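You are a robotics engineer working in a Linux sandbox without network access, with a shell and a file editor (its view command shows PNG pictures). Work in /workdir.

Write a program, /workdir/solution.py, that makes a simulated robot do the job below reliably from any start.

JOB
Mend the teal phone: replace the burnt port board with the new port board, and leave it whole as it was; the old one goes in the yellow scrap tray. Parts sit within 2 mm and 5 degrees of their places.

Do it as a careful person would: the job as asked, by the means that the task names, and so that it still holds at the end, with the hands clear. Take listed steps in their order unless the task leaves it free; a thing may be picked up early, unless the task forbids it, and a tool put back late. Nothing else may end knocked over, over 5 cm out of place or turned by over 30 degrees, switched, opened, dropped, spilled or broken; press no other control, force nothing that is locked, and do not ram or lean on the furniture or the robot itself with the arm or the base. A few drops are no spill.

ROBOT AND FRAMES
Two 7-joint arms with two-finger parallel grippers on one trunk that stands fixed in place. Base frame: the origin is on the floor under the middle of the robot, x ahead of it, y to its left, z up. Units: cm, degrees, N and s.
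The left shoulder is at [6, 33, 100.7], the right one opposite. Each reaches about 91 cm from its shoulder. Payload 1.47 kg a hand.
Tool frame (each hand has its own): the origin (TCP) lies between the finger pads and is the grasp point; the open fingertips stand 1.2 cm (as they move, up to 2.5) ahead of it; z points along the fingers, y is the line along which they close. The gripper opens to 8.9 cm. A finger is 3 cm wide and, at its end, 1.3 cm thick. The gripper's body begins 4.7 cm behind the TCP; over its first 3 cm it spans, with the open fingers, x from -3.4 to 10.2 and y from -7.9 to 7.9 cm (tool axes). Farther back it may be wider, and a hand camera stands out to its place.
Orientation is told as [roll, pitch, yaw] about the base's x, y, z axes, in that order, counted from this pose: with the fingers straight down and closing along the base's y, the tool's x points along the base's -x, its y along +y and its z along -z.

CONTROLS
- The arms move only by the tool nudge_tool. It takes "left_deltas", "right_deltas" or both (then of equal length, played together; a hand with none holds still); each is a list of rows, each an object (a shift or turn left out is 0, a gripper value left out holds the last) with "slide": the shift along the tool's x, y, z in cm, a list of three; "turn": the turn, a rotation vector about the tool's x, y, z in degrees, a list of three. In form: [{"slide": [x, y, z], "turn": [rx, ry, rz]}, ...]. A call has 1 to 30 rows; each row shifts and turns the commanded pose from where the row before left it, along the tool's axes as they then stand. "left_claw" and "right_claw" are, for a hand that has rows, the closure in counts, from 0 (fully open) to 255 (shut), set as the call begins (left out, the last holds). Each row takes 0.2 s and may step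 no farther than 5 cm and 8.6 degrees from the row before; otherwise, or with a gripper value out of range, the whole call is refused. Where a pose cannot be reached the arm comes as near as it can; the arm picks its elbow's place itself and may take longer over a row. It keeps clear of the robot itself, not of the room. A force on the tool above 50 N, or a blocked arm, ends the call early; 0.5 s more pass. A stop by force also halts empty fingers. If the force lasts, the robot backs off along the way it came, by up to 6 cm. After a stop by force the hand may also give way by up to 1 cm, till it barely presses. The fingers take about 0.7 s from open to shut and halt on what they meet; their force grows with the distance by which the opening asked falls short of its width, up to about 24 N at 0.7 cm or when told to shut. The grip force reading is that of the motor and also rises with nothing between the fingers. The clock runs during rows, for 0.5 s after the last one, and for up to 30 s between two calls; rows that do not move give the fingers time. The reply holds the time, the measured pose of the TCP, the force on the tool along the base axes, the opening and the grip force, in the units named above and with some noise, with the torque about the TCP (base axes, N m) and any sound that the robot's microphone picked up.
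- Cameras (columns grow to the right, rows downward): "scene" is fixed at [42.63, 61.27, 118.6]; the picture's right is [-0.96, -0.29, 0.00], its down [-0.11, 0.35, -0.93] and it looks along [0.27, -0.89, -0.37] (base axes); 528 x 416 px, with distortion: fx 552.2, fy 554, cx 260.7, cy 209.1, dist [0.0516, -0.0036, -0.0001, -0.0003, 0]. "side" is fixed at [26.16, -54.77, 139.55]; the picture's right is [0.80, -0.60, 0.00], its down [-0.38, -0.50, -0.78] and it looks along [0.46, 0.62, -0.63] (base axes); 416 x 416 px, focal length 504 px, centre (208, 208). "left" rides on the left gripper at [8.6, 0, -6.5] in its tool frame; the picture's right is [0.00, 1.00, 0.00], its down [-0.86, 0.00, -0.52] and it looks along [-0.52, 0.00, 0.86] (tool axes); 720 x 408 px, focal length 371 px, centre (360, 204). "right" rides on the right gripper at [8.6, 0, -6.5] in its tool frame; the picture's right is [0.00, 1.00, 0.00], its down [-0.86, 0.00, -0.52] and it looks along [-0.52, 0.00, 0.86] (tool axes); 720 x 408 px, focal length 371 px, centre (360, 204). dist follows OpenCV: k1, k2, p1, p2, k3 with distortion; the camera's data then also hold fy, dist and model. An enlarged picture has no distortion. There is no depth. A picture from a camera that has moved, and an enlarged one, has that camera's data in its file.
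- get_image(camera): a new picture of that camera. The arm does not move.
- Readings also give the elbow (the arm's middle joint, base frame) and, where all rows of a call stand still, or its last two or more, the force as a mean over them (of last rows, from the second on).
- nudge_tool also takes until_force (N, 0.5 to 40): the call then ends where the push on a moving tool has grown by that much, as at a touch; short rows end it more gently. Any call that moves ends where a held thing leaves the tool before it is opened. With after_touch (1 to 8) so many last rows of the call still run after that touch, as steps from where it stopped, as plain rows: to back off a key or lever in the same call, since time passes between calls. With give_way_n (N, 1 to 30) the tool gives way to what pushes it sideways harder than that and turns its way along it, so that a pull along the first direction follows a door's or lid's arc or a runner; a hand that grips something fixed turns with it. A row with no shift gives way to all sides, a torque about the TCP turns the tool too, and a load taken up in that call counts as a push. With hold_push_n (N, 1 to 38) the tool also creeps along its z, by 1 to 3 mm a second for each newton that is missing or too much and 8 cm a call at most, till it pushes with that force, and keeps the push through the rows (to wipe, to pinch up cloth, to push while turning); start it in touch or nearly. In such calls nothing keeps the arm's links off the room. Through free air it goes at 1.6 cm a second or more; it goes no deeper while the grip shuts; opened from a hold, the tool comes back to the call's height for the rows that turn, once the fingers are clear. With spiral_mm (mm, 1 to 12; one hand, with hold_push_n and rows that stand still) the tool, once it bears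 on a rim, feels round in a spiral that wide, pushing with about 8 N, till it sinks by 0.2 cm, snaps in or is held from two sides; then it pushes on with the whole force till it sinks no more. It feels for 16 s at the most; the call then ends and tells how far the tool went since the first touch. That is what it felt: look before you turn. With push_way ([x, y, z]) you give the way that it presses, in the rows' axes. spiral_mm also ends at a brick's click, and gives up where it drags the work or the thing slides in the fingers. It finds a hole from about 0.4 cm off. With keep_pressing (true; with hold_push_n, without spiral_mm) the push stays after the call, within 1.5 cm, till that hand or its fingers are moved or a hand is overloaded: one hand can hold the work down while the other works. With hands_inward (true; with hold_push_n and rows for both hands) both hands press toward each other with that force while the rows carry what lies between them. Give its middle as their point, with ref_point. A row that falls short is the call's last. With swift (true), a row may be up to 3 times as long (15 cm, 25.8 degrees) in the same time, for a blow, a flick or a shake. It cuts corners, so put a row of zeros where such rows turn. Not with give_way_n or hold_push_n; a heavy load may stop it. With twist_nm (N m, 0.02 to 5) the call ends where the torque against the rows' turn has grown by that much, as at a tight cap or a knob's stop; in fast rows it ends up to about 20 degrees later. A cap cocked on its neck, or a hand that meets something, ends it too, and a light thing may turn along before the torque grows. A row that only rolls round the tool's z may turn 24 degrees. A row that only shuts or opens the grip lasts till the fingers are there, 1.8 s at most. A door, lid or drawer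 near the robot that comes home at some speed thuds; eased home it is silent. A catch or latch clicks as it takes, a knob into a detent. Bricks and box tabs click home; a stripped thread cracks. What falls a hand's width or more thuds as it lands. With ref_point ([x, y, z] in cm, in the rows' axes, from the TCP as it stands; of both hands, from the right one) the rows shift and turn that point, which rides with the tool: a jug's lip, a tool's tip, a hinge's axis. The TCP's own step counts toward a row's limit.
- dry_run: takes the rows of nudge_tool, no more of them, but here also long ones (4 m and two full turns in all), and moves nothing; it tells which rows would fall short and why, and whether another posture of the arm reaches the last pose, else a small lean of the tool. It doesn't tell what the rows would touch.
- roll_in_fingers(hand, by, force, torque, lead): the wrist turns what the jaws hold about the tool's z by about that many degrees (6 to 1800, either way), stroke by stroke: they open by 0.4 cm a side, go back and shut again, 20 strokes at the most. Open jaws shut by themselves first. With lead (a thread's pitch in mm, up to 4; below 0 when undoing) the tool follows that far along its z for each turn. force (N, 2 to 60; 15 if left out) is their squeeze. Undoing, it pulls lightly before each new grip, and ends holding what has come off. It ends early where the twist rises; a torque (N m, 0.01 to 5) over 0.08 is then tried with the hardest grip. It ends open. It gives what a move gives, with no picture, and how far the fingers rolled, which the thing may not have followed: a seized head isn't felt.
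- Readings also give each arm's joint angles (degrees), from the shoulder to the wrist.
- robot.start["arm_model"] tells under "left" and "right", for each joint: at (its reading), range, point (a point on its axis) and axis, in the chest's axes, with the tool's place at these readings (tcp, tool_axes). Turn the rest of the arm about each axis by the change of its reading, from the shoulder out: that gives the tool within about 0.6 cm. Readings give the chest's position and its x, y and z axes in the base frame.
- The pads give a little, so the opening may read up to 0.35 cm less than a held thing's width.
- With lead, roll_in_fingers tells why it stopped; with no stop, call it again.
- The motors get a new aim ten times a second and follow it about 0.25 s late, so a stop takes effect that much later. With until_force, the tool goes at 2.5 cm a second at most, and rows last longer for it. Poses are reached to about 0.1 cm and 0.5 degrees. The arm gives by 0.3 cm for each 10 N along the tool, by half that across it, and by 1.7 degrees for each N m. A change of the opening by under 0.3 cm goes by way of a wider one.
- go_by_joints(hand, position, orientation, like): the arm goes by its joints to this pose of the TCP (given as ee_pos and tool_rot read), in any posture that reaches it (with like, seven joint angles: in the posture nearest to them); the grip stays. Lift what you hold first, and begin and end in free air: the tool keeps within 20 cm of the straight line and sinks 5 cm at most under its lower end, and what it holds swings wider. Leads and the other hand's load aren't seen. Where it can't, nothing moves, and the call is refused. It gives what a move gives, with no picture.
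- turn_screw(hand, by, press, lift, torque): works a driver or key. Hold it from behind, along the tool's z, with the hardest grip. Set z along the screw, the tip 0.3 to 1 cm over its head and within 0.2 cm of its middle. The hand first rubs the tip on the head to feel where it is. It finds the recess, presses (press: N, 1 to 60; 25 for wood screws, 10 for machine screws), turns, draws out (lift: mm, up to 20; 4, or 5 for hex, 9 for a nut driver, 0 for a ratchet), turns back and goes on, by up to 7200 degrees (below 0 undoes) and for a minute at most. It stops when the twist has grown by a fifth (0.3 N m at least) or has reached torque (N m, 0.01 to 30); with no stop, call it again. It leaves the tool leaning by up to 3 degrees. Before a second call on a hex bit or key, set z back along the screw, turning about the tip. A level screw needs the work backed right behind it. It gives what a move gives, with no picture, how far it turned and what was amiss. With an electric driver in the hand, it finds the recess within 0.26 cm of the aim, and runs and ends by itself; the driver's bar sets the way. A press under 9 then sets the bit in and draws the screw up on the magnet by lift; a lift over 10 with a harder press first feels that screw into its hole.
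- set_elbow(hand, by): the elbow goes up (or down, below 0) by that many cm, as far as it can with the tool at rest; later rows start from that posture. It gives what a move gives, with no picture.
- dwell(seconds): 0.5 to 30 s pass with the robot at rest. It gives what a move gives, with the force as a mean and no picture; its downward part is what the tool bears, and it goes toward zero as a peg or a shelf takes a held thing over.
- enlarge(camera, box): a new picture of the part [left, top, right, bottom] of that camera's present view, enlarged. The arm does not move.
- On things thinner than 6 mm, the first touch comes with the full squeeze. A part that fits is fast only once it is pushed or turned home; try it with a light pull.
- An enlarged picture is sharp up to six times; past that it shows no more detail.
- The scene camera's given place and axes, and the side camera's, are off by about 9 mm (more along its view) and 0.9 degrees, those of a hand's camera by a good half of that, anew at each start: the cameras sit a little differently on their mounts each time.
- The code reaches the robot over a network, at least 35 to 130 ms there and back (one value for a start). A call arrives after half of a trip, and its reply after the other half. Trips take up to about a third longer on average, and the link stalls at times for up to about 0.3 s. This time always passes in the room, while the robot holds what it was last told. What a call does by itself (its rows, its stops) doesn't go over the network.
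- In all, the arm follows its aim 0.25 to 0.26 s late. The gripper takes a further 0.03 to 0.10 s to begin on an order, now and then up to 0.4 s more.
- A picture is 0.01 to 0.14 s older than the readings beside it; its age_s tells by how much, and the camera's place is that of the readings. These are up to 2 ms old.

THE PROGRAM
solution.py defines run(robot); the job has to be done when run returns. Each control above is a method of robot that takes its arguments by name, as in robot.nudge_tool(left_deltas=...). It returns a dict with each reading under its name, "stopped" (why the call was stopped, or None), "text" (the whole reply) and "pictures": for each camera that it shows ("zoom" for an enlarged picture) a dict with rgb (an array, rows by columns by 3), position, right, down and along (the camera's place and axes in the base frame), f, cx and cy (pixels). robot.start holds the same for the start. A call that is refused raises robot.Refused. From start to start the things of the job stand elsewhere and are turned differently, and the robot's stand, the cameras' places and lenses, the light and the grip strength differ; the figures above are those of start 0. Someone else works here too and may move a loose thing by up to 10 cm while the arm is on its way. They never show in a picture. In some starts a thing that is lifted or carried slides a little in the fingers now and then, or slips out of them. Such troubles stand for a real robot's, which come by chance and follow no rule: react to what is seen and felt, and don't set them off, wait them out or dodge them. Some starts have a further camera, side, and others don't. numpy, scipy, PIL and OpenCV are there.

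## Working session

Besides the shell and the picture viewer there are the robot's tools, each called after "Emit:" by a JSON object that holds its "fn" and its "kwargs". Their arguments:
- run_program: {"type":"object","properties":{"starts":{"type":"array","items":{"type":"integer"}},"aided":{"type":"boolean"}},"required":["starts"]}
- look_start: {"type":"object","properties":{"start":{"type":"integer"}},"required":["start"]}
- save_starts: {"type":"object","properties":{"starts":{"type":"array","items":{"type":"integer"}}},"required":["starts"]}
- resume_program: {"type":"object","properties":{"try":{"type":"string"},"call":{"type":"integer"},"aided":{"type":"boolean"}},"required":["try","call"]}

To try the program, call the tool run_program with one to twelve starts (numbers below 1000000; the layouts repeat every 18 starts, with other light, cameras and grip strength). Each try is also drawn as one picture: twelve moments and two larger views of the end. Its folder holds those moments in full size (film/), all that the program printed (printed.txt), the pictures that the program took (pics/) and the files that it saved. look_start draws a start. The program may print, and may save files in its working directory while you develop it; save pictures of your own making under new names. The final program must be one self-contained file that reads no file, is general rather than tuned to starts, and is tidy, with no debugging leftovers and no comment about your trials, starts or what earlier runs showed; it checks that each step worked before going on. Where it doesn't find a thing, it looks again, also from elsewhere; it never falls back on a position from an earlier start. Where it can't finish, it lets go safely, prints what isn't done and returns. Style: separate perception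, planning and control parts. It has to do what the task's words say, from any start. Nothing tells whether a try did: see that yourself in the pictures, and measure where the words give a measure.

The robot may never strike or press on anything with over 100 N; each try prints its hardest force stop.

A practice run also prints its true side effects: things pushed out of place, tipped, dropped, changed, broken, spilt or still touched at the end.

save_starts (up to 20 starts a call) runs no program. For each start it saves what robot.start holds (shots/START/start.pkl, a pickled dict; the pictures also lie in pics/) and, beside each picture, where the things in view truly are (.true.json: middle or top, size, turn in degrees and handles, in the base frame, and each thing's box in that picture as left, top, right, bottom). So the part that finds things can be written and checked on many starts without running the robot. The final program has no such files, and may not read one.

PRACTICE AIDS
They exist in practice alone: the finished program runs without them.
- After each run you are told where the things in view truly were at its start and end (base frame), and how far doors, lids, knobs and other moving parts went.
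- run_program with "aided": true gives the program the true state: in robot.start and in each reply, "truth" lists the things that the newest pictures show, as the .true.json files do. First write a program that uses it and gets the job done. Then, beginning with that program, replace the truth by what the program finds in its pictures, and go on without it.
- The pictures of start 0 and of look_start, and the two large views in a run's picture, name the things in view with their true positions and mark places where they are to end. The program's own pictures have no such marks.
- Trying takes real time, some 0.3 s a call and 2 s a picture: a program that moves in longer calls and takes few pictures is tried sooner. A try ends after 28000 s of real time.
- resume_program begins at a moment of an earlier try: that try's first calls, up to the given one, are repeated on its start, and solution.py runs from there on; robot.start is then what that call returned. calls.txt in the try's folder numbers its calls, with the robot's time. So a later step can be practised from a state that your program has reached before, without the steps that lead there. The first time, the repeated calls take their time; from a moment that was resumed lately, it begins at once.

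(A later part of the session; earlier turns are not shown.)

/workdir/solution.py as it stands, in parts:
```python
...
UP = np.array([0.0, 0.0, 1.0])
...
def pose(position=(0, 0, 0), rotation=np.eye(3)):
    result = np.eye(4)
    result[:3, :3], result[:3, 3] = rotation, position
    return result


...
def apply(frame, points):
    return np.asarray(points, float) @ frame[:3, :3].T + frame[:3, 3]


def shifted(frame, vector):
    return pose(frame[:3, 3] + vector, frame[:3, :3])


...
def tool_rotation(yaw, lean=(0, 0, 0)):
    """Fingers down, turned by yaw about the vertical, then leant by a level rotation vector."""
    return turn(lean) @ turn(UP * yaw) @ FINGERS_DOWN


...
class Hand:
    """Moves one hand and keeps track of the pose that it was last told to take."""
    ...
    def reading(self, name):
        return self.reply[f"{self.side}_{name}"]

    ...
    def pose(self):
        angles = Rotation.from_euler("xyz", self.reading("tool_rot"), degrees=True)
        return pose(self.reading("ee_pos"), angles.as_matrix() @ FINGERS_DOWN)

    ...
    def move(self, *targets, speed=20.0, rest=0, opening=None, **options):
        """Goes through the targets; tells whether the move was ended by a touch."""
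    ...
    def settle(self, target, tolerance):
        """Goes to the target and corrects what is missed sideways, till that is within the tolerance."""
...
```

View /workdir/pics/a.png

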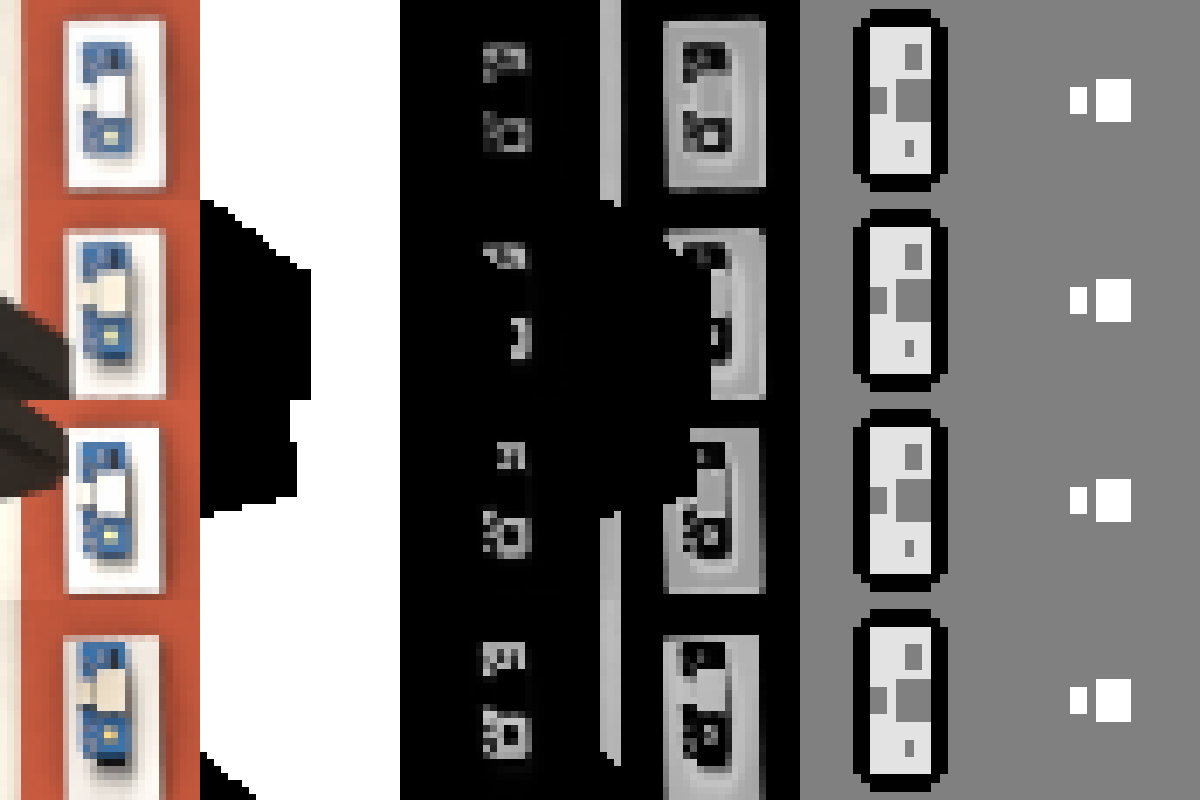

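```bash
cd /workdir; awk '$1>276 && $1<392' runs/026_start12/log.txt | grep '    \. ' | cut -c1-170 | awk '{$2="";$3="";print}' | grep -v 'w 8.8' | head -70
```

```text
276.7   . r 24 [50.5, -12.61, 80.34] [0.0, -0.2, -91.1] F [-0.6, 0.3, 0.2] w 2.63 0.0
278.8   . r 7 [50.41, -12.65, 78.44] [0.0, -0.2, -91.1] F [-0.4, 0.5, -0.1] w 2.63 0.0
279.6   . r 1 [50.4, -12.66, 78.44] [0.0, -0.2, -91.1] F [0.4, -0.9, 0.2] w 2.63 0.0
280.4   . r 1 [50.4, -12.66, 78.45] [0.0, -0.2, -91.1] F [-0.1, 0.6, 0.4] w 2.63 0.1
281.2   . r 1 [50.45, -12.81, 78.48] [0.0, -0.1, -91.2] F [-0.6, -0.3, 0.5] w 2.63 0.2
282.0   . r 1 [50.36, -12.78, 78.36] [0.3, 0.3, -90.6] F [0.0, -0.2, 0.0] w 2.63 0.0
282.8   . r 1 [50.4, -12.76, 78.38] [-0.2, 0.1, -91.0] F [0.0, -0.5, -0.8] w 2.63 0.0
283.8   . r 2 [50.43, -12.75, 77.96] [-0.2, 0.1, -91.0] F [-0.1, -0.7, 0.1] w 2.63 0.2
285.2   . r 3 [50.42, -12.76, 77.95] [-0.2, 0.1, -91.0] F [-0.2, 0.1, -0.8] w 1.61 9.0
286.7   . r 4 [50.49, -12.7, 79.87] [-0.2, 0.1, -91.0] F [0.0, 0.7, 0.9] w 1.61 8.9
289.7   . r 12 [58.23, 5.84, 80.0] [-0.2, -0.2, -179.8] F [0.8, -0.5, -0.6] w 1.61 8.6
290.9   . r 3 [58.17, 5.89, 79.59] [-0.2, -0.2, -179.9] F [0.6, -1.4, 0.3] w 1.61 8.5
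292.1   . r 2 [58.01, 6.08, 79.13] [0.3, -0.4, 179.6] F [1.6, 0.2, -0.4] w 1.61 8.4
292.9   . r 1 [58.02, 6.06, 79.14] [0.3, -0.4, 179.6] F [0.7, -0.9, -0.5] w 1.61 8.8
293.8   . r 1 [58.0, 5.97, 79.17] [0.3, -0.4, 179.6] F [-0.3, -0.2, -0.2] w 1.61 8.9
294.5   . r 1 [57.98, 5.98, 79.28] [0.3, -0.4, 179.6] F [-0.2, -0.6, -1.0] w 1.61 8.9
295.3   . r 1 [58.01, 5.97, 79.17] [-0.4, -0.6, 179.7] F [0.6, -0.4, 0.0] w 1.61 8.3
296.1   . r 1 [58.04, 6.06, 79.18] [0.3, -0.4, 179.6] F [-0.7, -0.3, -0.3] w 1.61 8.9
296.9   . r 1 [58.0, 5.96, 79.16] [0.2, -0.4, 179.6] F [0.0, 0.2, 0.1] w 1.61 8.7
297.7   . r 1 [57.99, 5.97, 79.16] [0.3, -0.4, 179.7] F [0.0, -0.1, -0.7] w 1.61 8.9
299.3   . r 6 [57.9, 6.05, 79.02] [0.3, -0.4, 179.7] F [-0.2, -0.4, 0.2] w 1.61 8.4 stopped in row 5 (right hand): the force on the tool changed
300.5   . r 3 [58.03, 6.08, 79.58] [0.0, -0.3, 179.4] F [1.1, -0.3, -0.7] w 1.61 8.4
301.6   . r 1 [58.05, 6.03, 79.34] [0.0, 0.9, 179.3] F [-0.5, 0.6, 0.1] w 1.61 8.3
302.4   . r 1 [58.02, 5.96, 79.23] [0.0, 0.9, 179.3] F [-0.2, -0.4, 0.0] w 1.61 8.3
303.2   . r 1 [57.99, 5.97, 79.26] [0.5, 0.6, 179.9] F [0.2, -0.4, -0.2] w 1.61 8.5
304.8   . r 6 [57.93, 6.03, 79.05] [0.5, 0.7, 179.9] F [0.5, -0.6, 0.2] w 1.61 9.1 stopped in row 5 (right hand): the force on the tool changed
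305.9   . r 3 [58.01, 6.01, 79.62] [0.4, 0.6, 179.8] F [-0.5, 0.3, 1.0] w 1.61 8.5
307.2   . r 2 [57.98, 6.04, 79.24] [0.8, 1.3, 179.8] F [0.3, -0.4, -1.0] w 1.61 9.1
308.0   . r 1 [58.05, 5.98, 79.31] [0.6, 2.0, 179.8] F [0.4, -0.2, 0.0] w 1.61 8.5
308.8   . r 1 [58.09, 6.0, 79.34] [0.4, 1.6, 179.8] F [-0.1, -1.1, 0.0] w 1.61 8.5
310.6   . r 6 [58.1, 6.01, 79.03] [0.4, 1.6, 179.8] F [0.0, -0.2, 1.1] w 1.61 8.2 stopped in row 6 (right hand): the force on the tool changed
312.0   . r 3 [58.11, 6.01, 79.03] [0.4, 1.6, 179.8] F [-0.2, -0.1, 0.4] w 2.62 0.1
313.2   . r 3 [58.07, 6.06, 82.03] [0.4, 1.6, 179.8] F [0.4, 0.4, -0.5] w 2.62 0.0
315.2   . r 7 [57.37, 5.62, 86.3] [-0.2, -7.8, -149.9] F [0.7, -0.1, 0.2] w 8.91 0.0
317.9   . r 10 [52.39, 6.0, 84.63] [-0.1, 21.9, 179.9] F [0.7, 0.1, -0.4] w 8.91 0.0
320.6   . r 10 [57.24, 6.37, 86.39] [-0.1, -7.9, 150.3] F [-0.3, 0.8, 0.3] w 8.91 0.0
324.2   . r 8 [58.08, 6.09, 80.59] [-0.2, 3.1, -179.9] F [-0.4, -0.1, -0.9] w 2.55 0.0
325.8   . r 4 [58.03, 6.1, 79.68] [-0.2, 3.1, -179.9] F [0.3, 0.2, 0.4] w 2.55 0.0
326.6   . r 1 [58.01, 6.13, 79.71] [-0.2, 3.1, -179.9] F [0.3, -0.6, 0.5] w 2.55 0.0
327.4   . r 1 [58.02, 5.92, 79.54] [-0.5, 2.6, -179.9] F [-0.1, 1.6, -0.1] w 2.55 0.1
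328.1   . r 1 [58.02, 5.94, 79.57] [-0.2, 3.1, -179.9] F [-0.7, -0.1, -0.4] w 2.55 0.1
328.9   . r 1 [58.03, 6.03, 79.53] [-0.2, 3.1, -179.9] F [-0.4, -0.1, -0.6] w 2.55 0.1
329.7   . r 1 [58.05, 6.03, 79.68] [-0.2, 3.1, -179.9] F [0.4, 0.1, 0.9] w 2.55 0.0
330.7   . r 2 [58.04, 6.03, 79.01] [-0.2, 3.1, -179.9] F [-1.0, -0.1, -1.0] w 2.55 0.0
332.1   . r 3 [58.06, 6.02, 79.03] [-0.2, 3.1, -179.9] F [0.0, 0.1, -0.3] w 1.61 7.9
333.3   . r 2 [58.15, 6.0, 80.07] [-0.2, 3.1, -179.9] F [-0.2, 0.0, -0.3] w 1.61 9.0
334.3   . r 2 [58.12, 5.95, 79.88] [0.0, 0.1, 179.2] F [-0.4, 0.7, -0.5] w 1.61 8.2
335.4   . r 3 [58.14, 5.96, 79.65] [0.0, 0.1, 179.3] F [-0.2, 0.7, -0.3] w 1.61 8.6
336.5   . r 1 [58.13, 6.01, 79.37] [0.0, 1.2, 178.7] F [0.4, 0.3, -0.3] w 1.61 8.4
338.3   . r 6 [58.17, 6.02, 79.1] [0.0, 1.2, 178.7] F [0.0, -0.1, 0.7] w 1.61 7.9 stopped in row 6 (right hand): the force on the tool changed
339.7   . r 3 [58.17, 6.03, 79.1] [0.0, 1.2, 178.7] F [0.5, -0.8, 1.0] w 2.62 0.1
340.9   . r 3 [58.15, 6.02, 82.13] [0.0, 1.2, 178.7] F [0.1, -0.2, 0.4] w 2.62 0.1
342.9   . r 7 [57.3, 5.58, 86.35] [-0.2, -7.8, -150.1] F [0.1, -0.9, 0.1] w 8.9 0.1
345.6   . r 10 [52.46, 5.99, 84.58] [-0.1, 21.8, -179.8] F [0.6, 0.1, 1.0] w 8.9 0.0
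348.3   . r 10 [57.26, 6.33, 86.25] [0.0, -8.0, 150.3] F [-0.5, -0.3, 0.2] w 8.9 0.0
351.9   . r 8 [58.07, 5.91, 80.62] [0.1, -0.2, 179.8] F [-1.2, -0.5, -0.5] w 2.64 0.0
353.5   . r 4 [58.1, 5.99, 79.7] [0.1, -0.2, 179.8] F [0.4, 0.0, -0.3] w 2.64 0.1
354.2   . r 1 [58.11, 6.0, 79.75] [0.1, -0.2, 179.8] F [0.0, -0.5, -0.7] w 2.64 0.0
355.0   . r 1 [58.12, 5.99, 79.61] [0.1, -0.2, 179.8] F [0.7, -0.2, -0.6] w 2.64 0.1
356.0   . r 2 [58.24, 5.98, 79.01] [-0.2, 0.0, 179.5] F [0.5, 1.0, -0.3] w 2.64 0.0
356.8   . r 1 [58.21, 6.01, 79.17] [-0.2, 0.0, 179.5] F [0.3, -0.1, 0.0] w 2.64 0.0
358.4   . r 3 [58.24, 6.03, 79.41] [-0.2, 0.0, 179.5] F [-0.8, -0.7, 0.7] w 1.17 0.5 stopped in row 3 (right hand): the held thing left the tool;
359.4   . r 2 [58.19, 6.04, 81.38] [-0.2, 0.0, 179.5] F [0.3, 0.2, 0.4] w 1.17 0.1
360.7   . r 3 [56.14, 5.89, 91.98] [-0.3, 0.1, 179.5] F [-0.7, 0.1, 0.6] w 1.17 0.0
363.7   . r 0 [52.02, -20.05, 99.96] [0.1, -0.1, -90.0] F [0.4, 0.3, 0.7] w 1.17 0.1
375.9   . r 13 [58.12, 6.04, 80.73] [-0.2, 6.9, 179.0] F [-0.2, -0.6, 0.2] w 2.57 0.0
377.4   . r 4 [58.12, 5.99, 79.81] [-0.2, 6.9, 179.0] F [0.3, 0.7, 0.2] w 2.57 0.0
378.2   . r 1 [58.11, 5.98, 79.83] [-0.2, 7.0, 179.0] F [0.7, 0.1, 0.0] w 2.57 0.1
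379.2   . r 2 [58.2, 5.91, 79.28] [-0.2, 6.9, 179.0] F [0.4, 0.4, 0.7] w 2.57 0.3
385.2   . r 3 [58.22, 5.97, 79.43] [-0.2, 7.0, 179.0] F [-0.2, -0.6, 2.9] w 1.15 0.5
```

```bash
cd /workdir; sed -n 170,178p runs/026_start12/calls.txt | cut -c1-200; cat > dev/ex1.py <<'E'
import pickle
def run(robot):
    st=pickle.load(open('/workdir/shots/12/start.pkl','rb'));robot.start={**st,**robot.start,'pictures':st['pictures']}
    h=Hand(robot,'right');h.held_width=None
    base=pose((57.96,5.99,78.90),tool_rotation(180))
    def tip(): return apply(h.pose,(0,0,2.5))-apply(base,(0,0,2.5))
    for name in 'ABC':
        out=[]
        for off in ((0,0),(.1,0),(-.1,0),(.2,0),(-.2,0),(0,.1),(0,-.1),(0,.2),(0,-.2)):
            t=shifted(base,(*off,0))
            h.move(shifted(h.aim,UP*(79.5-h.aim[2,3])),speed=3);h.aim=h.pose
            h.settle(shifted(t,UP*.4),.05);a=tip();t0=h.reply['clock']
            try:
                if name=='A': h.move(shifted(t,-UP*.15),speed=1,rest=2,until_force=15)
                if name=='B': h.move(shifted(t,-UP*.15),speed=.6,rest=4,give_way_n=1)
                if name=='C':
                    h.move(shifted(t,UP*.2),speed=1);h.move(rest=3,hold_push_n=5,spiral_mm=3)
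            except Setback as e: print('  ',e)
            print(name,off,'from',a[:2].round(2),'to',tip().round(2),'F',h.reading('wrist_force'),'%.1fs'%(h.reply['clock']-t0),h.reading('tool_rot'),(h.reply['stopped'] or '')[:50])
    print(h.reply['text'][:700])
E
cat $(ls src/*.py | grep -v 90_) dev/ex1.py > solution.py
```

```text
170 285.2 s nudge_tool
171 285.2 s enlarge
172 286.7 s nudge_tool
173 289.7 s nudge_tool
174 290.9 s nudge_tool
175 291.0 s enlarge
176 291.1 s get_image
177 292.1 s nudge_tool
178 292.9 s nudge_tool
```

Emit:
{"fn": "resume_program", "kwargs": {"try": "026_start12", "call": 174}}

```text
start 12: the program ran to its end; ended at 519 s after 141 calls; force stops 0; side effects: pc board is still touched; picture: runs/027_start12/film.png
truly, at the start (base frame, cm): new port board middle [50.4, -12.7, 75.6], turned -1.0 degrees; teal back cover middle [58.0, 1.0, 76.8], turned -90.0 degrees; scrap top [64.1, -18.0, 74.6], turned -8.0 degrees; board rest middle [50.4, -12.7, 74.8], turned -91.0 degrees; orange phone middle [54.0, -41.0, 74.6], turned -86.0 degrees; yellow scrap tray middle [64.1, -18.0, 75.1], turned -8.0 degrees; new phone screen middle [69.0, -42.0, 75.6], turned 90.0 degrees; screen rest middle [69.0, -42.0, 74.8], turned -90.0 degrees
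truly, at the end (base frame, cm): new port board middle [58.0, 6.0, 76.6], turned -91.0 degrees; grey speaker frame middle [57.8, 20.4, 74.5], turned -90.0 degrees; orange phone battery middle [57.8, 20.8, 74.6], turned -90.0 degrees; teal back cover middle [67.0, -0.5, 74.6], turned -90.0 degrees; burnt port board middle [64.1, -17.9, 74.8], turned -98.0 degrees; scrap top [64.1, -18.0, 74.6], turned -8.0 degrees; board rest middle [50.4, -12.7, 74.8], turned -91.0 degrees; yellow scrap tray middle [64.1, -18.0, 75.1], turned -8.0 degrees; phone leaflet middle [89.3, 4.0, 87.3], turned -90.0 degrees
0.1, 179.7] 
B (0, 0.2) from [0.   0.17] to [-0.08  0.17  0.13] F [0.6, 0.2, 1.6] 2.5s [0.0, 0.0, -179.8] 
B (0, -0.2) from [ 0.08 -0.16] to [-0.06 -0.26  0.13] F [-1.1, 0.2, -0.1] 2.5s [0.0, -0.1, -179.8] 
C (0, 0) from [-0.01 -0.01] to [-0.01 -0.07 -0.03] F [-3.6, 1.8, 8.9] 18.4s [-0.4, -0.1, -179.6] 
C (0.1, 0) from [-0.02 -0.07] to [-0.01 -0.08  0.  ] F [7.7, 8.3, -0.3] 18.3s [-0.6, 0.6, 179.6] 
C (-0.1, 0) from [-0.02 -0.08] to [-0.8  -0.55  0.17] F [2.1, -2.7, 5.6] 8.0s [0.1, 0.3, -177.1] 
   stopped in row 3 (right hand): it sank and bears again, or is held from two sides; the commanded pose is now the measured one
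C (0.2, 0) from [ 0.22 -0.02] to [-0.01  0.02 -0.02] F [0.0, -0.7, 1.3] 8.8s [0.2, 0.0, 180.0] stopped in row 3 (right hand): it sank and bears a
C (-0.2, 0) from [-0.23 -0.01] to [-0.37 -0.85  0.09] F [2.3, -0.4, 5.0] 9.0s [-0.2, 0.4, -177.6] 
C (0, 0.1) from [0.   0.06] to [ 0.01 -0.07 -0.03] F [-2.7, 4.0, 4.3] 18.4s [0.1, 0.0, -179.8] 
   stopped in row 3 (right hand): it sank and bears again, or is held from two sides; the commanded pose is now the measured one
C (0, -0.1) from [-0.01 -0.07] to [ 0.01 -0.06  0.01] F [0.2, 0.7, -0.7] 5.1s [-0.3, 0.6, 180.0] stopped in row 3 (right hand): it sank and bears a
   stopped in row 3 (right hand): it sank and bears again, or is held from two sides; the commanded pose is now the measured one
C (0, 0.2) from [0.01 0.22] to [ 0.03  0.01 -0.03] F [0.6, 0.8, 0.1] 8.8s [0.4, -0.3, -179.8] stopped in row 3 (right hand): it sank and bears a
   stopped in row 3 (right hand): it sank and bears again, or is held from two sides; the commanded pose is now the measured one
C (0, -0.2) from [ 0.02 -0.23] to [ 0.05 -0.01 -0.01] F [-0.6, -0.4, 0.6] 6.3s [0.3, 0.1, 179.2] stopped in row 3 (right hand): it sank and bears a
clock: 519.1
left_ee_pos: [37.99, 38.0, 102.98]
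left_tool_rot: [0.3, 0.1, 90.1]
left_wrist_force: [-0.2, -0.1, -0.2]
left_mean force: [-0.13, 0.18, -0.09]
left_torque: [0.0, -0.01, 0.01]
left_gripper_width: 8.83
left_gripper_force: 0.1
left_joint angles: [-6.4, -30.2, -2.0, 134.5, -1.0, 76.0, -97.8]
left_elbow: [-4.27, 31.93, 128.77]
right_ee_pos: [58.01, 5.99, 78.89]
right_tool_rot: [0.3, 0.1, 179.2]
right_wrist_force: [-0.6, -0.4, 0.6]
right_mean force: [-1.57, 0.73, 4.48]
right_torque: [0.0, 0.04, -0.01]
right_gripper_width: 1.6
right_gripper_force: 8.7
right_joint angles: [35.6, 46.8, 1.8, 78.3, -2.0, 55.0, 38.8]
right_elbow: [26.37, -17.93, 117.11]
right joints allow a turn about the to
```

```bash
cd /workdir; head -19 runs/027_start12/printed.txt | cut -c1-160
```

```text
A (0, 0) from [-0.04  0.03] to [-0.02  0.03  0.16] F [0.3, -0.5, 4.0] 1.6s [0.0, -0.1, 179.6] 
A (0.1, 0) from [0.1  0.05] to [0.14 0.09 0.11] F [0.2, 0.8, 3.5] 1.5s [-0.1, 0.2, -179.8] 
A (-0.1, 0) from [-0.06 -0.01] to [-0.06  0.01  0.15] F [-2.1, -2.2, 3.8] 1.6s [0.0, -0.2, -179.8] 
A (0.2, 0) from [ 0.17 -0.02] to [0.18 0.02 0.13] F [-2.4, -0.9, 3.6] 1.6s [0.1, 0.1, -179.9] 
A (-0.2, 0) from [-0.16  0.03] to [-0.11 -0.01  0.13] F [-1.2, -0.8, 4.2] 1.6s [0.0, -0.1, 179.7] 
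A (0, 0.1) from [0.06 0.13] to [0.03 0.04 0.08] F [-0.4, -1.5, 3.7] 1.6s [0.0, 0.1, -179.8] 
A (0, -0.1) from [-0.01 -0.09] to [ 0.02 -0.1   0.13] F [-1.0, -0.7, 3.8] 1.6s [0.0, 0.0, 179.7] 
A (0, 0.2) from [0.02 0.21] to [0.09 0.36 0.16] F [-0.7, -0.8, 4.5] 1.6s [-0.1, 0.1, -179.8] 
A (0, -0.2) from [ 0.05 -0.2 ] to [ 0.03 -0.23  0.13] F [-0.9, -0.3, 3.6] 1.6s [-0.1, 0.1, -179.8] 
B (0, 0) from [-0.02  0.02] to [ 0.01 -0.01 -0.04] F [0.8, 0.9, 0.2] 2.4s [0.0, 0.0, -179.8] 
B (0.1, 0) from [ 0.13 -0.03] to [ 0.02 -0.08  0.05] F [0.0, 0.9, 0.3] 2.4s [0.0, 0.0, -179.9] 
B (-0.1, 0) from [-0.07  0.  ] to [-0.16 -0.06  0.14] F [0.6, -1.4, 0.4] 2.4s [0.0, -0.2, 179.7] 
B (0.2, 0) from [0.18 0.03] to [ 0.09 -0.    0.15] F [-0.6, -0.5, 1.2] 2.4s [0.0, -0.1, -179.8] 
B (-0.2, 0) from [-0.18  0.03] to [-0.27 -0.02  0.17] F [0.0, -0.2, 0.7] 2.4s [0.0, -0.1, 179.7] 
B (0, 0.1) from [0.02 0.06] to [0.02 0.02 0.04] F [1.2, -0.1, -0.7] 2.4s [0.0, -0.1, -179.8] 
B (0, -0.1) from [-0.03 -0.09] to [ 0.01 -0.04 -0.02] F [1.0, 0.8, 0.9] 2.3s [0.0, -0.1, 179.7] 
B (0, 0.2) from [0.   0.17] to [-0.08  0.17  0.13] F [0.6, 0.2, 1.6] 2.5s [0.0, 0.0, -179.8] 
B (0, -0.2) from [ 0.08 -0.16] to [-0.06 -0.26  0.13] F [-1.1, 0.2, -0.1] 2.5s [0.0, -0.1, -179.8] 
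C (0, 0) from [-0.01 -0.01] to [-0.01 -0.07 -0.03] F [-3.6, 1.8, 8.9] 18.4s [-0.4, -0.1, -179.6] 
```

```bash
cd /workdir; cat > dev/ex1.py <<'E'
import pickle
def run(robot):
    st=pickle.load(open('/workdir/shots/12/start.pkl','rb'));robot.start={**st,**robot.start,'pictures':st['pictures']}
    h=Hand(robot,'right');h.held_width=None
    base=pose((57.98,5.965,78.90),tool_rotation(180))
    def tip(): return apply(h.pose,(0,0,2.5))-apply(base,(0,0,2.5))
    def spiral(t,r,turns,n): return [shifted(t,(r*k/n*math.cos(2*math.pi*turns*k/n),r*k/n*math.sin(2*math.pi*turns*k/n),0)) for k in range(1,n+1)]
    for name in 'DEFG':
        for off in ((.1,0),(-.1,0),(0,.1),(0,-.1),(.09,.09),(-.09,.09),(.09,-.09),(-.09,-.09)):
            t=shifted(base,(*off,0))
            h.move(shifted(h.aim,UP*(79.5-h.aim[2,3])),speed=3);h.aim=h.pose
            h.settle(shifted(t,UP*.4),.06);a=tip();t0=h.reply['clock'];low=shifted(t,-UP*.12)
            try:
                if name=='D': h.move(low,*spiral(low,.24,3,24),low,speed=2,rest=2)
                if name=='E': h.move(low,*[shifted(low,(x,y,0)) for x,y in ((.2,0),(.2,0),(0,0),(-.2,0),(-.2,0),(0,0),(0,.2),(0,.2),(0,0),(0,-.2),(0,-.2),(0,0),(.15,.15),(.15,.15),(-.15,.15),(-.15,.15),(-.15,-.15),(-.15,-.15),(.15,-.15),(.15,-.15),(0,0))],speed=2,rest=2)
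                if name=='F':
                    h.move(shifted(t,UP*.2),speed=1);h.move(rest=3,hold_push_n=4,spiral_mm=1.5)
                if name=='G':
                    low=shifted(t,UP*.1);h.move(low,speed=2);h.move(*spiral(low,.24,3,24),low,speed=2,rest=2,hold_push_n=3)
            except Setback as e: pass
            print(name,off,'from',a[:2].round(2),'to',tip().round(2),'F',h.reading('wrist_force'),'%.1fs'%(h.reply['clock']-t0),h.reading('tool_rot')[2],(h.reply['stopped'] or '')[30:50])
E
cat $(ls src/*.py | grep -v 90_) dev/ex1.py > solution.py
```

```text
(no output)
```

Emit:
{"fn": "resume_program", "kwargs": {"try": "026_start12", "call": 174}}

```text
start 12: the program ran to its end; ended at 639 s after 160 calls; force stops 0; side effects: pc board is still touched; picture: runs/028_start12/film.png
truly, at the start (base frame, cm): new port board middle [50.4, -12.7, 75.6], turned -1.0 degrees; teal back cover middle [58.0, 1.0, 76.8], turned -90.0 degrees; scrap top [64.1, -18.0, 74.6], turned -8.0 degrees; board rest middle [50.4, -12.7, 74.8], turned -91.0 degrees; orange phone middle [54.0, -41.0, 74.6], turned -86.0 degrees; yellow scrap tray middle [64.1, -18.0, 75.1], turned -8.0 degrees; new phone screen middle [69.0, -42.0, 75.6], turned 90.0 degrees; screen rest middle [69.0, -42.0, 74.8], turned -90.0 degrees
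truly, at the end (base frame, cm): new port board middle [58.0, 5.9, 76.7], turned -90.0 degrees; grey speaker frame middle [57.8, 20.4, 74.5], turned -90.0 degrees; orange phone battery middle [57.8, 20.8, 74.6], turned -90.0 degrees; teal back cover middle [67.0, -0.5, 74.6], turned -90.0 degrees; burnt port board middle [64.1, -17.9, 74.8], turned -98.0 degrees; scrap top [64.1, -18.0, 74.6], turned -8.0 degrees; board rest middle [50.4, -12.7, 74.8], turned -91.0 degrees; yellow scrap tray middle [64.1, -18.0, 75.1], turned -8.0 degrees; phone leaflet middle [89.3, 4.0, 87.3], turned -90.0 degrees
 
D (0.09, 0.09) from [0.08 0.12] to [0.3  0.19 0.12] F [2.1, 0.9, 1.5] 6.4s 180.0 
D (-0.09, 0.09) from [-0.06  0.08] to [-0.03  0.   -0.04] F [2.4, -0.5, 2.8] 6.4s 179.6 
D (0.09, -0.09) from [ 0.07 -0.1 ] to [ 0.04 -0.04  0.04] F [0.5, 1.9, 2.7] 6.4s -179.9 
D (-0.09, -0.09) from [-0.1 -0.1] to [-0.03 -0.01 -0.02] F [1.6, 2.2, 1.8] 6.4s 179.9 
E (0.1, 0) from [0.09 0.03] to [ 0.04 -0.05 -0.04] F [-0.8, 1.3, 4.0] 5.6s -179.8 
E (-0.1, 0) from [-0.06  0.03] to [-0.01  0.04 -0.01] F [1.8, -1.5, -0.1] 5.6s 179.9 
E (0, 0.1) from [-0.04  0.07] to [ 0.01  0.04 -0.03] F [2.1, -0.6, 2.5] 5.6s 179.8 
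E (0, -0.1) from [-0.01 -0.15] to [ 0.02 -0.04  0.  ] F [0.7, 2.6, 0.6] 5.6s -179.9 
E (0.09, 0.09) from [0.08 0.09] to [0.17 0.21 0.09] F [-0.4, 1.2, 4.2] 5.6s -179.8 
E (-0.09, 0.09) from [-0.12  0.09] to [-0.03  0.05 -0.04] F [0.4, 0.4, 2.6] 5.6s 180.0 
E (0.09, -0.09) from [ 0.07 -0.12] to [ 0.04 -0.05  0.05] F [0.8, 0.8, -0.8] 5.6s 180.0 
E (-0.09, -0.09) from [-0.11 -0.12] to [-0.06 -0.22  0.1 ] F [-0.1, -0.4, 5.2] 5.6s -180.0 
F (0.1, 0) from [0.1  0.03] to [-0.02 -0.04  0.  ] F [1.2, 0.8, 1.5] 5.7s 179.5  it sank and bears a
F (-0.1, 0) from [-0.09 -0.05] to [ 0.   -0.03 -0.01] F [0.3, 0.1, 0.4] 8.2s 179.7  it sank and bears a
F (0, 0.1) from [-0.    0.11] to [-0.   -0.01 -0.03] F [0.3, 1.6, 1.3] 8.3s 179.7  it sank and bears a
F (0, -0.1) from [ 0.03 -0.14] to [-0.42 -0.22  0.1 ] F [0.5, 2.4, 4.0] 18.2s -177.4 
F (0.09, 0.09) from [0.13 0.05] to [ 0.24 -0.23  0.08] F [-0.1, -0.4, -0.6] 7.3s 179.6  it sank and bears a
F (-0.09, 0.09) from [-0.1   0.08] to [-0.38 -0.27  0.09] F [2.5, 2.0, 3.0] 18.2s -178.9 
F (0.09, -0.09) from [ 0.1  -0.08] to [ 0.04 -0.02 -0.04] F [-2.1, 0.6, 4.8] 18.2s -179.8 
F (-0.09, -0.09) from [-0.08 -0.09] to [-0.2  -0.25  0.06] F [0.5, 1.4, 2.4] 18.6s -179.3 
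G (0.1, 0) from [0.05 0.01] to [ 0.02 -0.03 -0.02] F [1.0, 0.0, 2.4] 6.8s 179.8 
G (-0.1, 0) from [-0.07  0.04] to [-0.01  0.05  0.  ] F [2.6, 1.8, 1.7] 6.8s -179.8 
G (0, 0.1) from [0.04 0.14] to [ 0.05  0.07 -0.02] F [-1.0, -2.7, 2.3] 6.8s -179.9 
G (0, -0.1) from [-0.03 -0.11] to [-0.01 -0.04 -0.04] F [2.3, 1.8, 2.2] 6.8s -179.9 
G (0.09, 0.09) from [0.11 0.07] to [0.04 0.17 0.04] F [-3.1, -1.5, 2.7] 6.8s 179.6 
G (-0.09, 0.09) from [-0.11  0.09] to [ 0.    0.05 -0.02] F [0.7, 0.5, 2.7] 6.8s -179.9 
G (0.09, -0.09) from [ 0.1  -0.05] to [ 0.07 -0.01 -0.03] F [-2.4, 0.4, 3.0] 6.7s 179.7 
G (-0.09, -0.09) from [-0.14 -0.1 ] to [-0.01 -0.04 -0.03] F [0.8, 1.3, 1.6] 6.8s 179.9
```

```bash
cd /workdir; cat runs/028_start12/printed.txt | cut -c1-160
```

```text
D (0.1, 0) from [ 0.06 -0.  ] to [-0.01 -0.02 -0.04] F [-2.0, -1.3, 3.4] 6.4s 179.8 
D (-0.1, 0) from [-0.05  0.03] to [-0.01 -0.03 -0.03] F [1.2, 0.3, 2.3] 6.4s 179.8 
D (0, 0.1) from [0.02 0.07] to [ 0.01 -0.02 -0.06] F [-0.1, -0.9, 3.7] 6.4s -179.9 
D (0, -0.1) from [-0.01 -0.05] to [ 0.03 -0.04 -0.02] F [-0.7, 0.8, 3.2] 6.4s -179.9 
D (0.09, 0.09) from [0.08 0.12] to [0.3  0.19 0.12] F [2.1, 0.9, 1.5] 6.4s 180.0 
D (-0.09, 0.09) from [-0.06  0.08] to [-0.03  0.   -0.04] F [2.4, -0.5, 2.8] 6.4s 179.6 
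D (0.09, -0.09) from [ 0.07 -0.1 ] to [ 0.04 -0.04  0.04] F [0.5, 1.9, 2.7] 6.4s -179.9 
D (-0.09, -0.09) from [-0.1 -0.1] to [-0.03 -0.01 -0.02] F [1.6, 2.2, 1.8] 6.4s 179.9 
E (0.1, 0) from [0.09 0.03] to [ 0.04 -0.05 -0.04] F [-0.8, 1.3, 4.0] 5.6s -179.8 
E (-0.1, 0) from [-0.06  0.03] to [-0.01  0.04 -0.01] F [1.8, -1.5, -0.1] 5.6s 179.9 
E (0, 0.1) from [-0.04  0.07] to [ 0.01  0.04 -0.03] F [2.1, -0.6, 2.5] 5.6s 179.8 
E (0, -0.1) from [-0.01 -0.15] to [ 0.02 -0.04  0.  ] F [0.7, 2.6, 0.6] 5.6s -179.9 
E (0.09, 0.09) from [0.08 0.09] to [0.17 0.21 0.09] F [-0.4, 1.2, 4.2] 5.6s -179.8 
E (-0.09, 0.09) from [-0.12  0.09] to [-0.03  0.05 -0.04] F [0.4, 0.4, 2.6] 5.6s 180.0 
E (0.09, -0.09) from [ 0.07 -0.12] to [ 0.04 -0.05  0.05] F [0.8, 0.8, -0.8] 5.6s 180.0 
E (-0.09, -0.09) from [-0.11 -0.12] to [-0.06 -0.22  0.1 ] F [-0.1, -0.4, 5.2] 5.6s -180.0 
F (0.1, 0) from [0.1  0.03] to [-0.02 -0.04  0.  ] F [1.2, 0.8, 1.5] 5.7s 179.5  it sank and bears a
F (-0.1, 0) from [-0.09 -0.05] to [ 0.   -0.03 -0.01] F [0.3, 0.1, 0.4] 8.2s 179.7  it sank and bears a
F (0, 0.1) from [-0.    0.11] to [-0.   -0.01 -0.03] F [0.3, 1.6, 1.3] 8.3s 179.7  it sank and bears a
F (0, -0.1) from [ 0.03 -0.14] to [-0.42 -0.22  0.1 ] F [0.5, 2.4, 4.0] 18.2s -177.4 
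F (0.09, 0.09) from [0.13 0.05] to [ 0.24 -0.23  0.08] F [-0.1, -0.4, -0.6] 7.3s 179.6  it sank and bears a
F (-0.09, 0.09) from [-0.1   0.08] to [-0.38 -0.27  0.09] F [2.5, 2.0, 3.0] 18.2s -178.9 
F (0.09, -0.09) from [ 0.1  -0.08] to [ 0.04 -0.02 -0.04] F [-2.1, 0.6, 4.8] 18.2s -179.8 
F (-0.09, -0.09) from [-0.08 -0.09] to [-0.2  -0.25  0.06] F [0.5, 1.4, 2.4] 18.6s -179.3 
G (0.1, 0) from [0.05 0.01] to [ 0.02 -0.03 -0.02] F [1.0, 0.0, 2.4] 6.8s 179.8 
G (-0.1, 0) from [-0.07  0.04] to [-0.01  0.05  0.  ] F [2.6, 1.8, 1.7] 6.8s -179.8 
G (0, 0.1) from [0.04 0.14] to [ 0.05  0.07 -0.02] F [-1.0, -2.7, 2.3] 6.8s -179.9 
G (0, -0.1) from [-0.03 -0.11] to [-0.01 -0.04 -0.04] F [2.3, 1.8, 2.2] 6.8s -179.9 
G (0.09, 0.09) from [0.11 0.07] to [0.04 0.17 0.04] F [-3.1, -1.5, 2.7] 6.8s 179.6 
G (-0.09, 0.09) from [-0.11  0.09] to [ 0.    0.05 -0.02] F [0.7, 0.5, 2.7] 6.8s -179.9 
G (0.09, -0.09) from [ 0.1  -0.05] to [ 0.07 -0.01 -0.03] F [-2.4, 0.4, 3.0] 6.7s 179.7 
G (-0.09, -0.09) from [-0.14 -0.1 ] to [-0.01 -0.04 -0.03] F [0.8, 1.3, 1.6] 6.8s 179.9 
```

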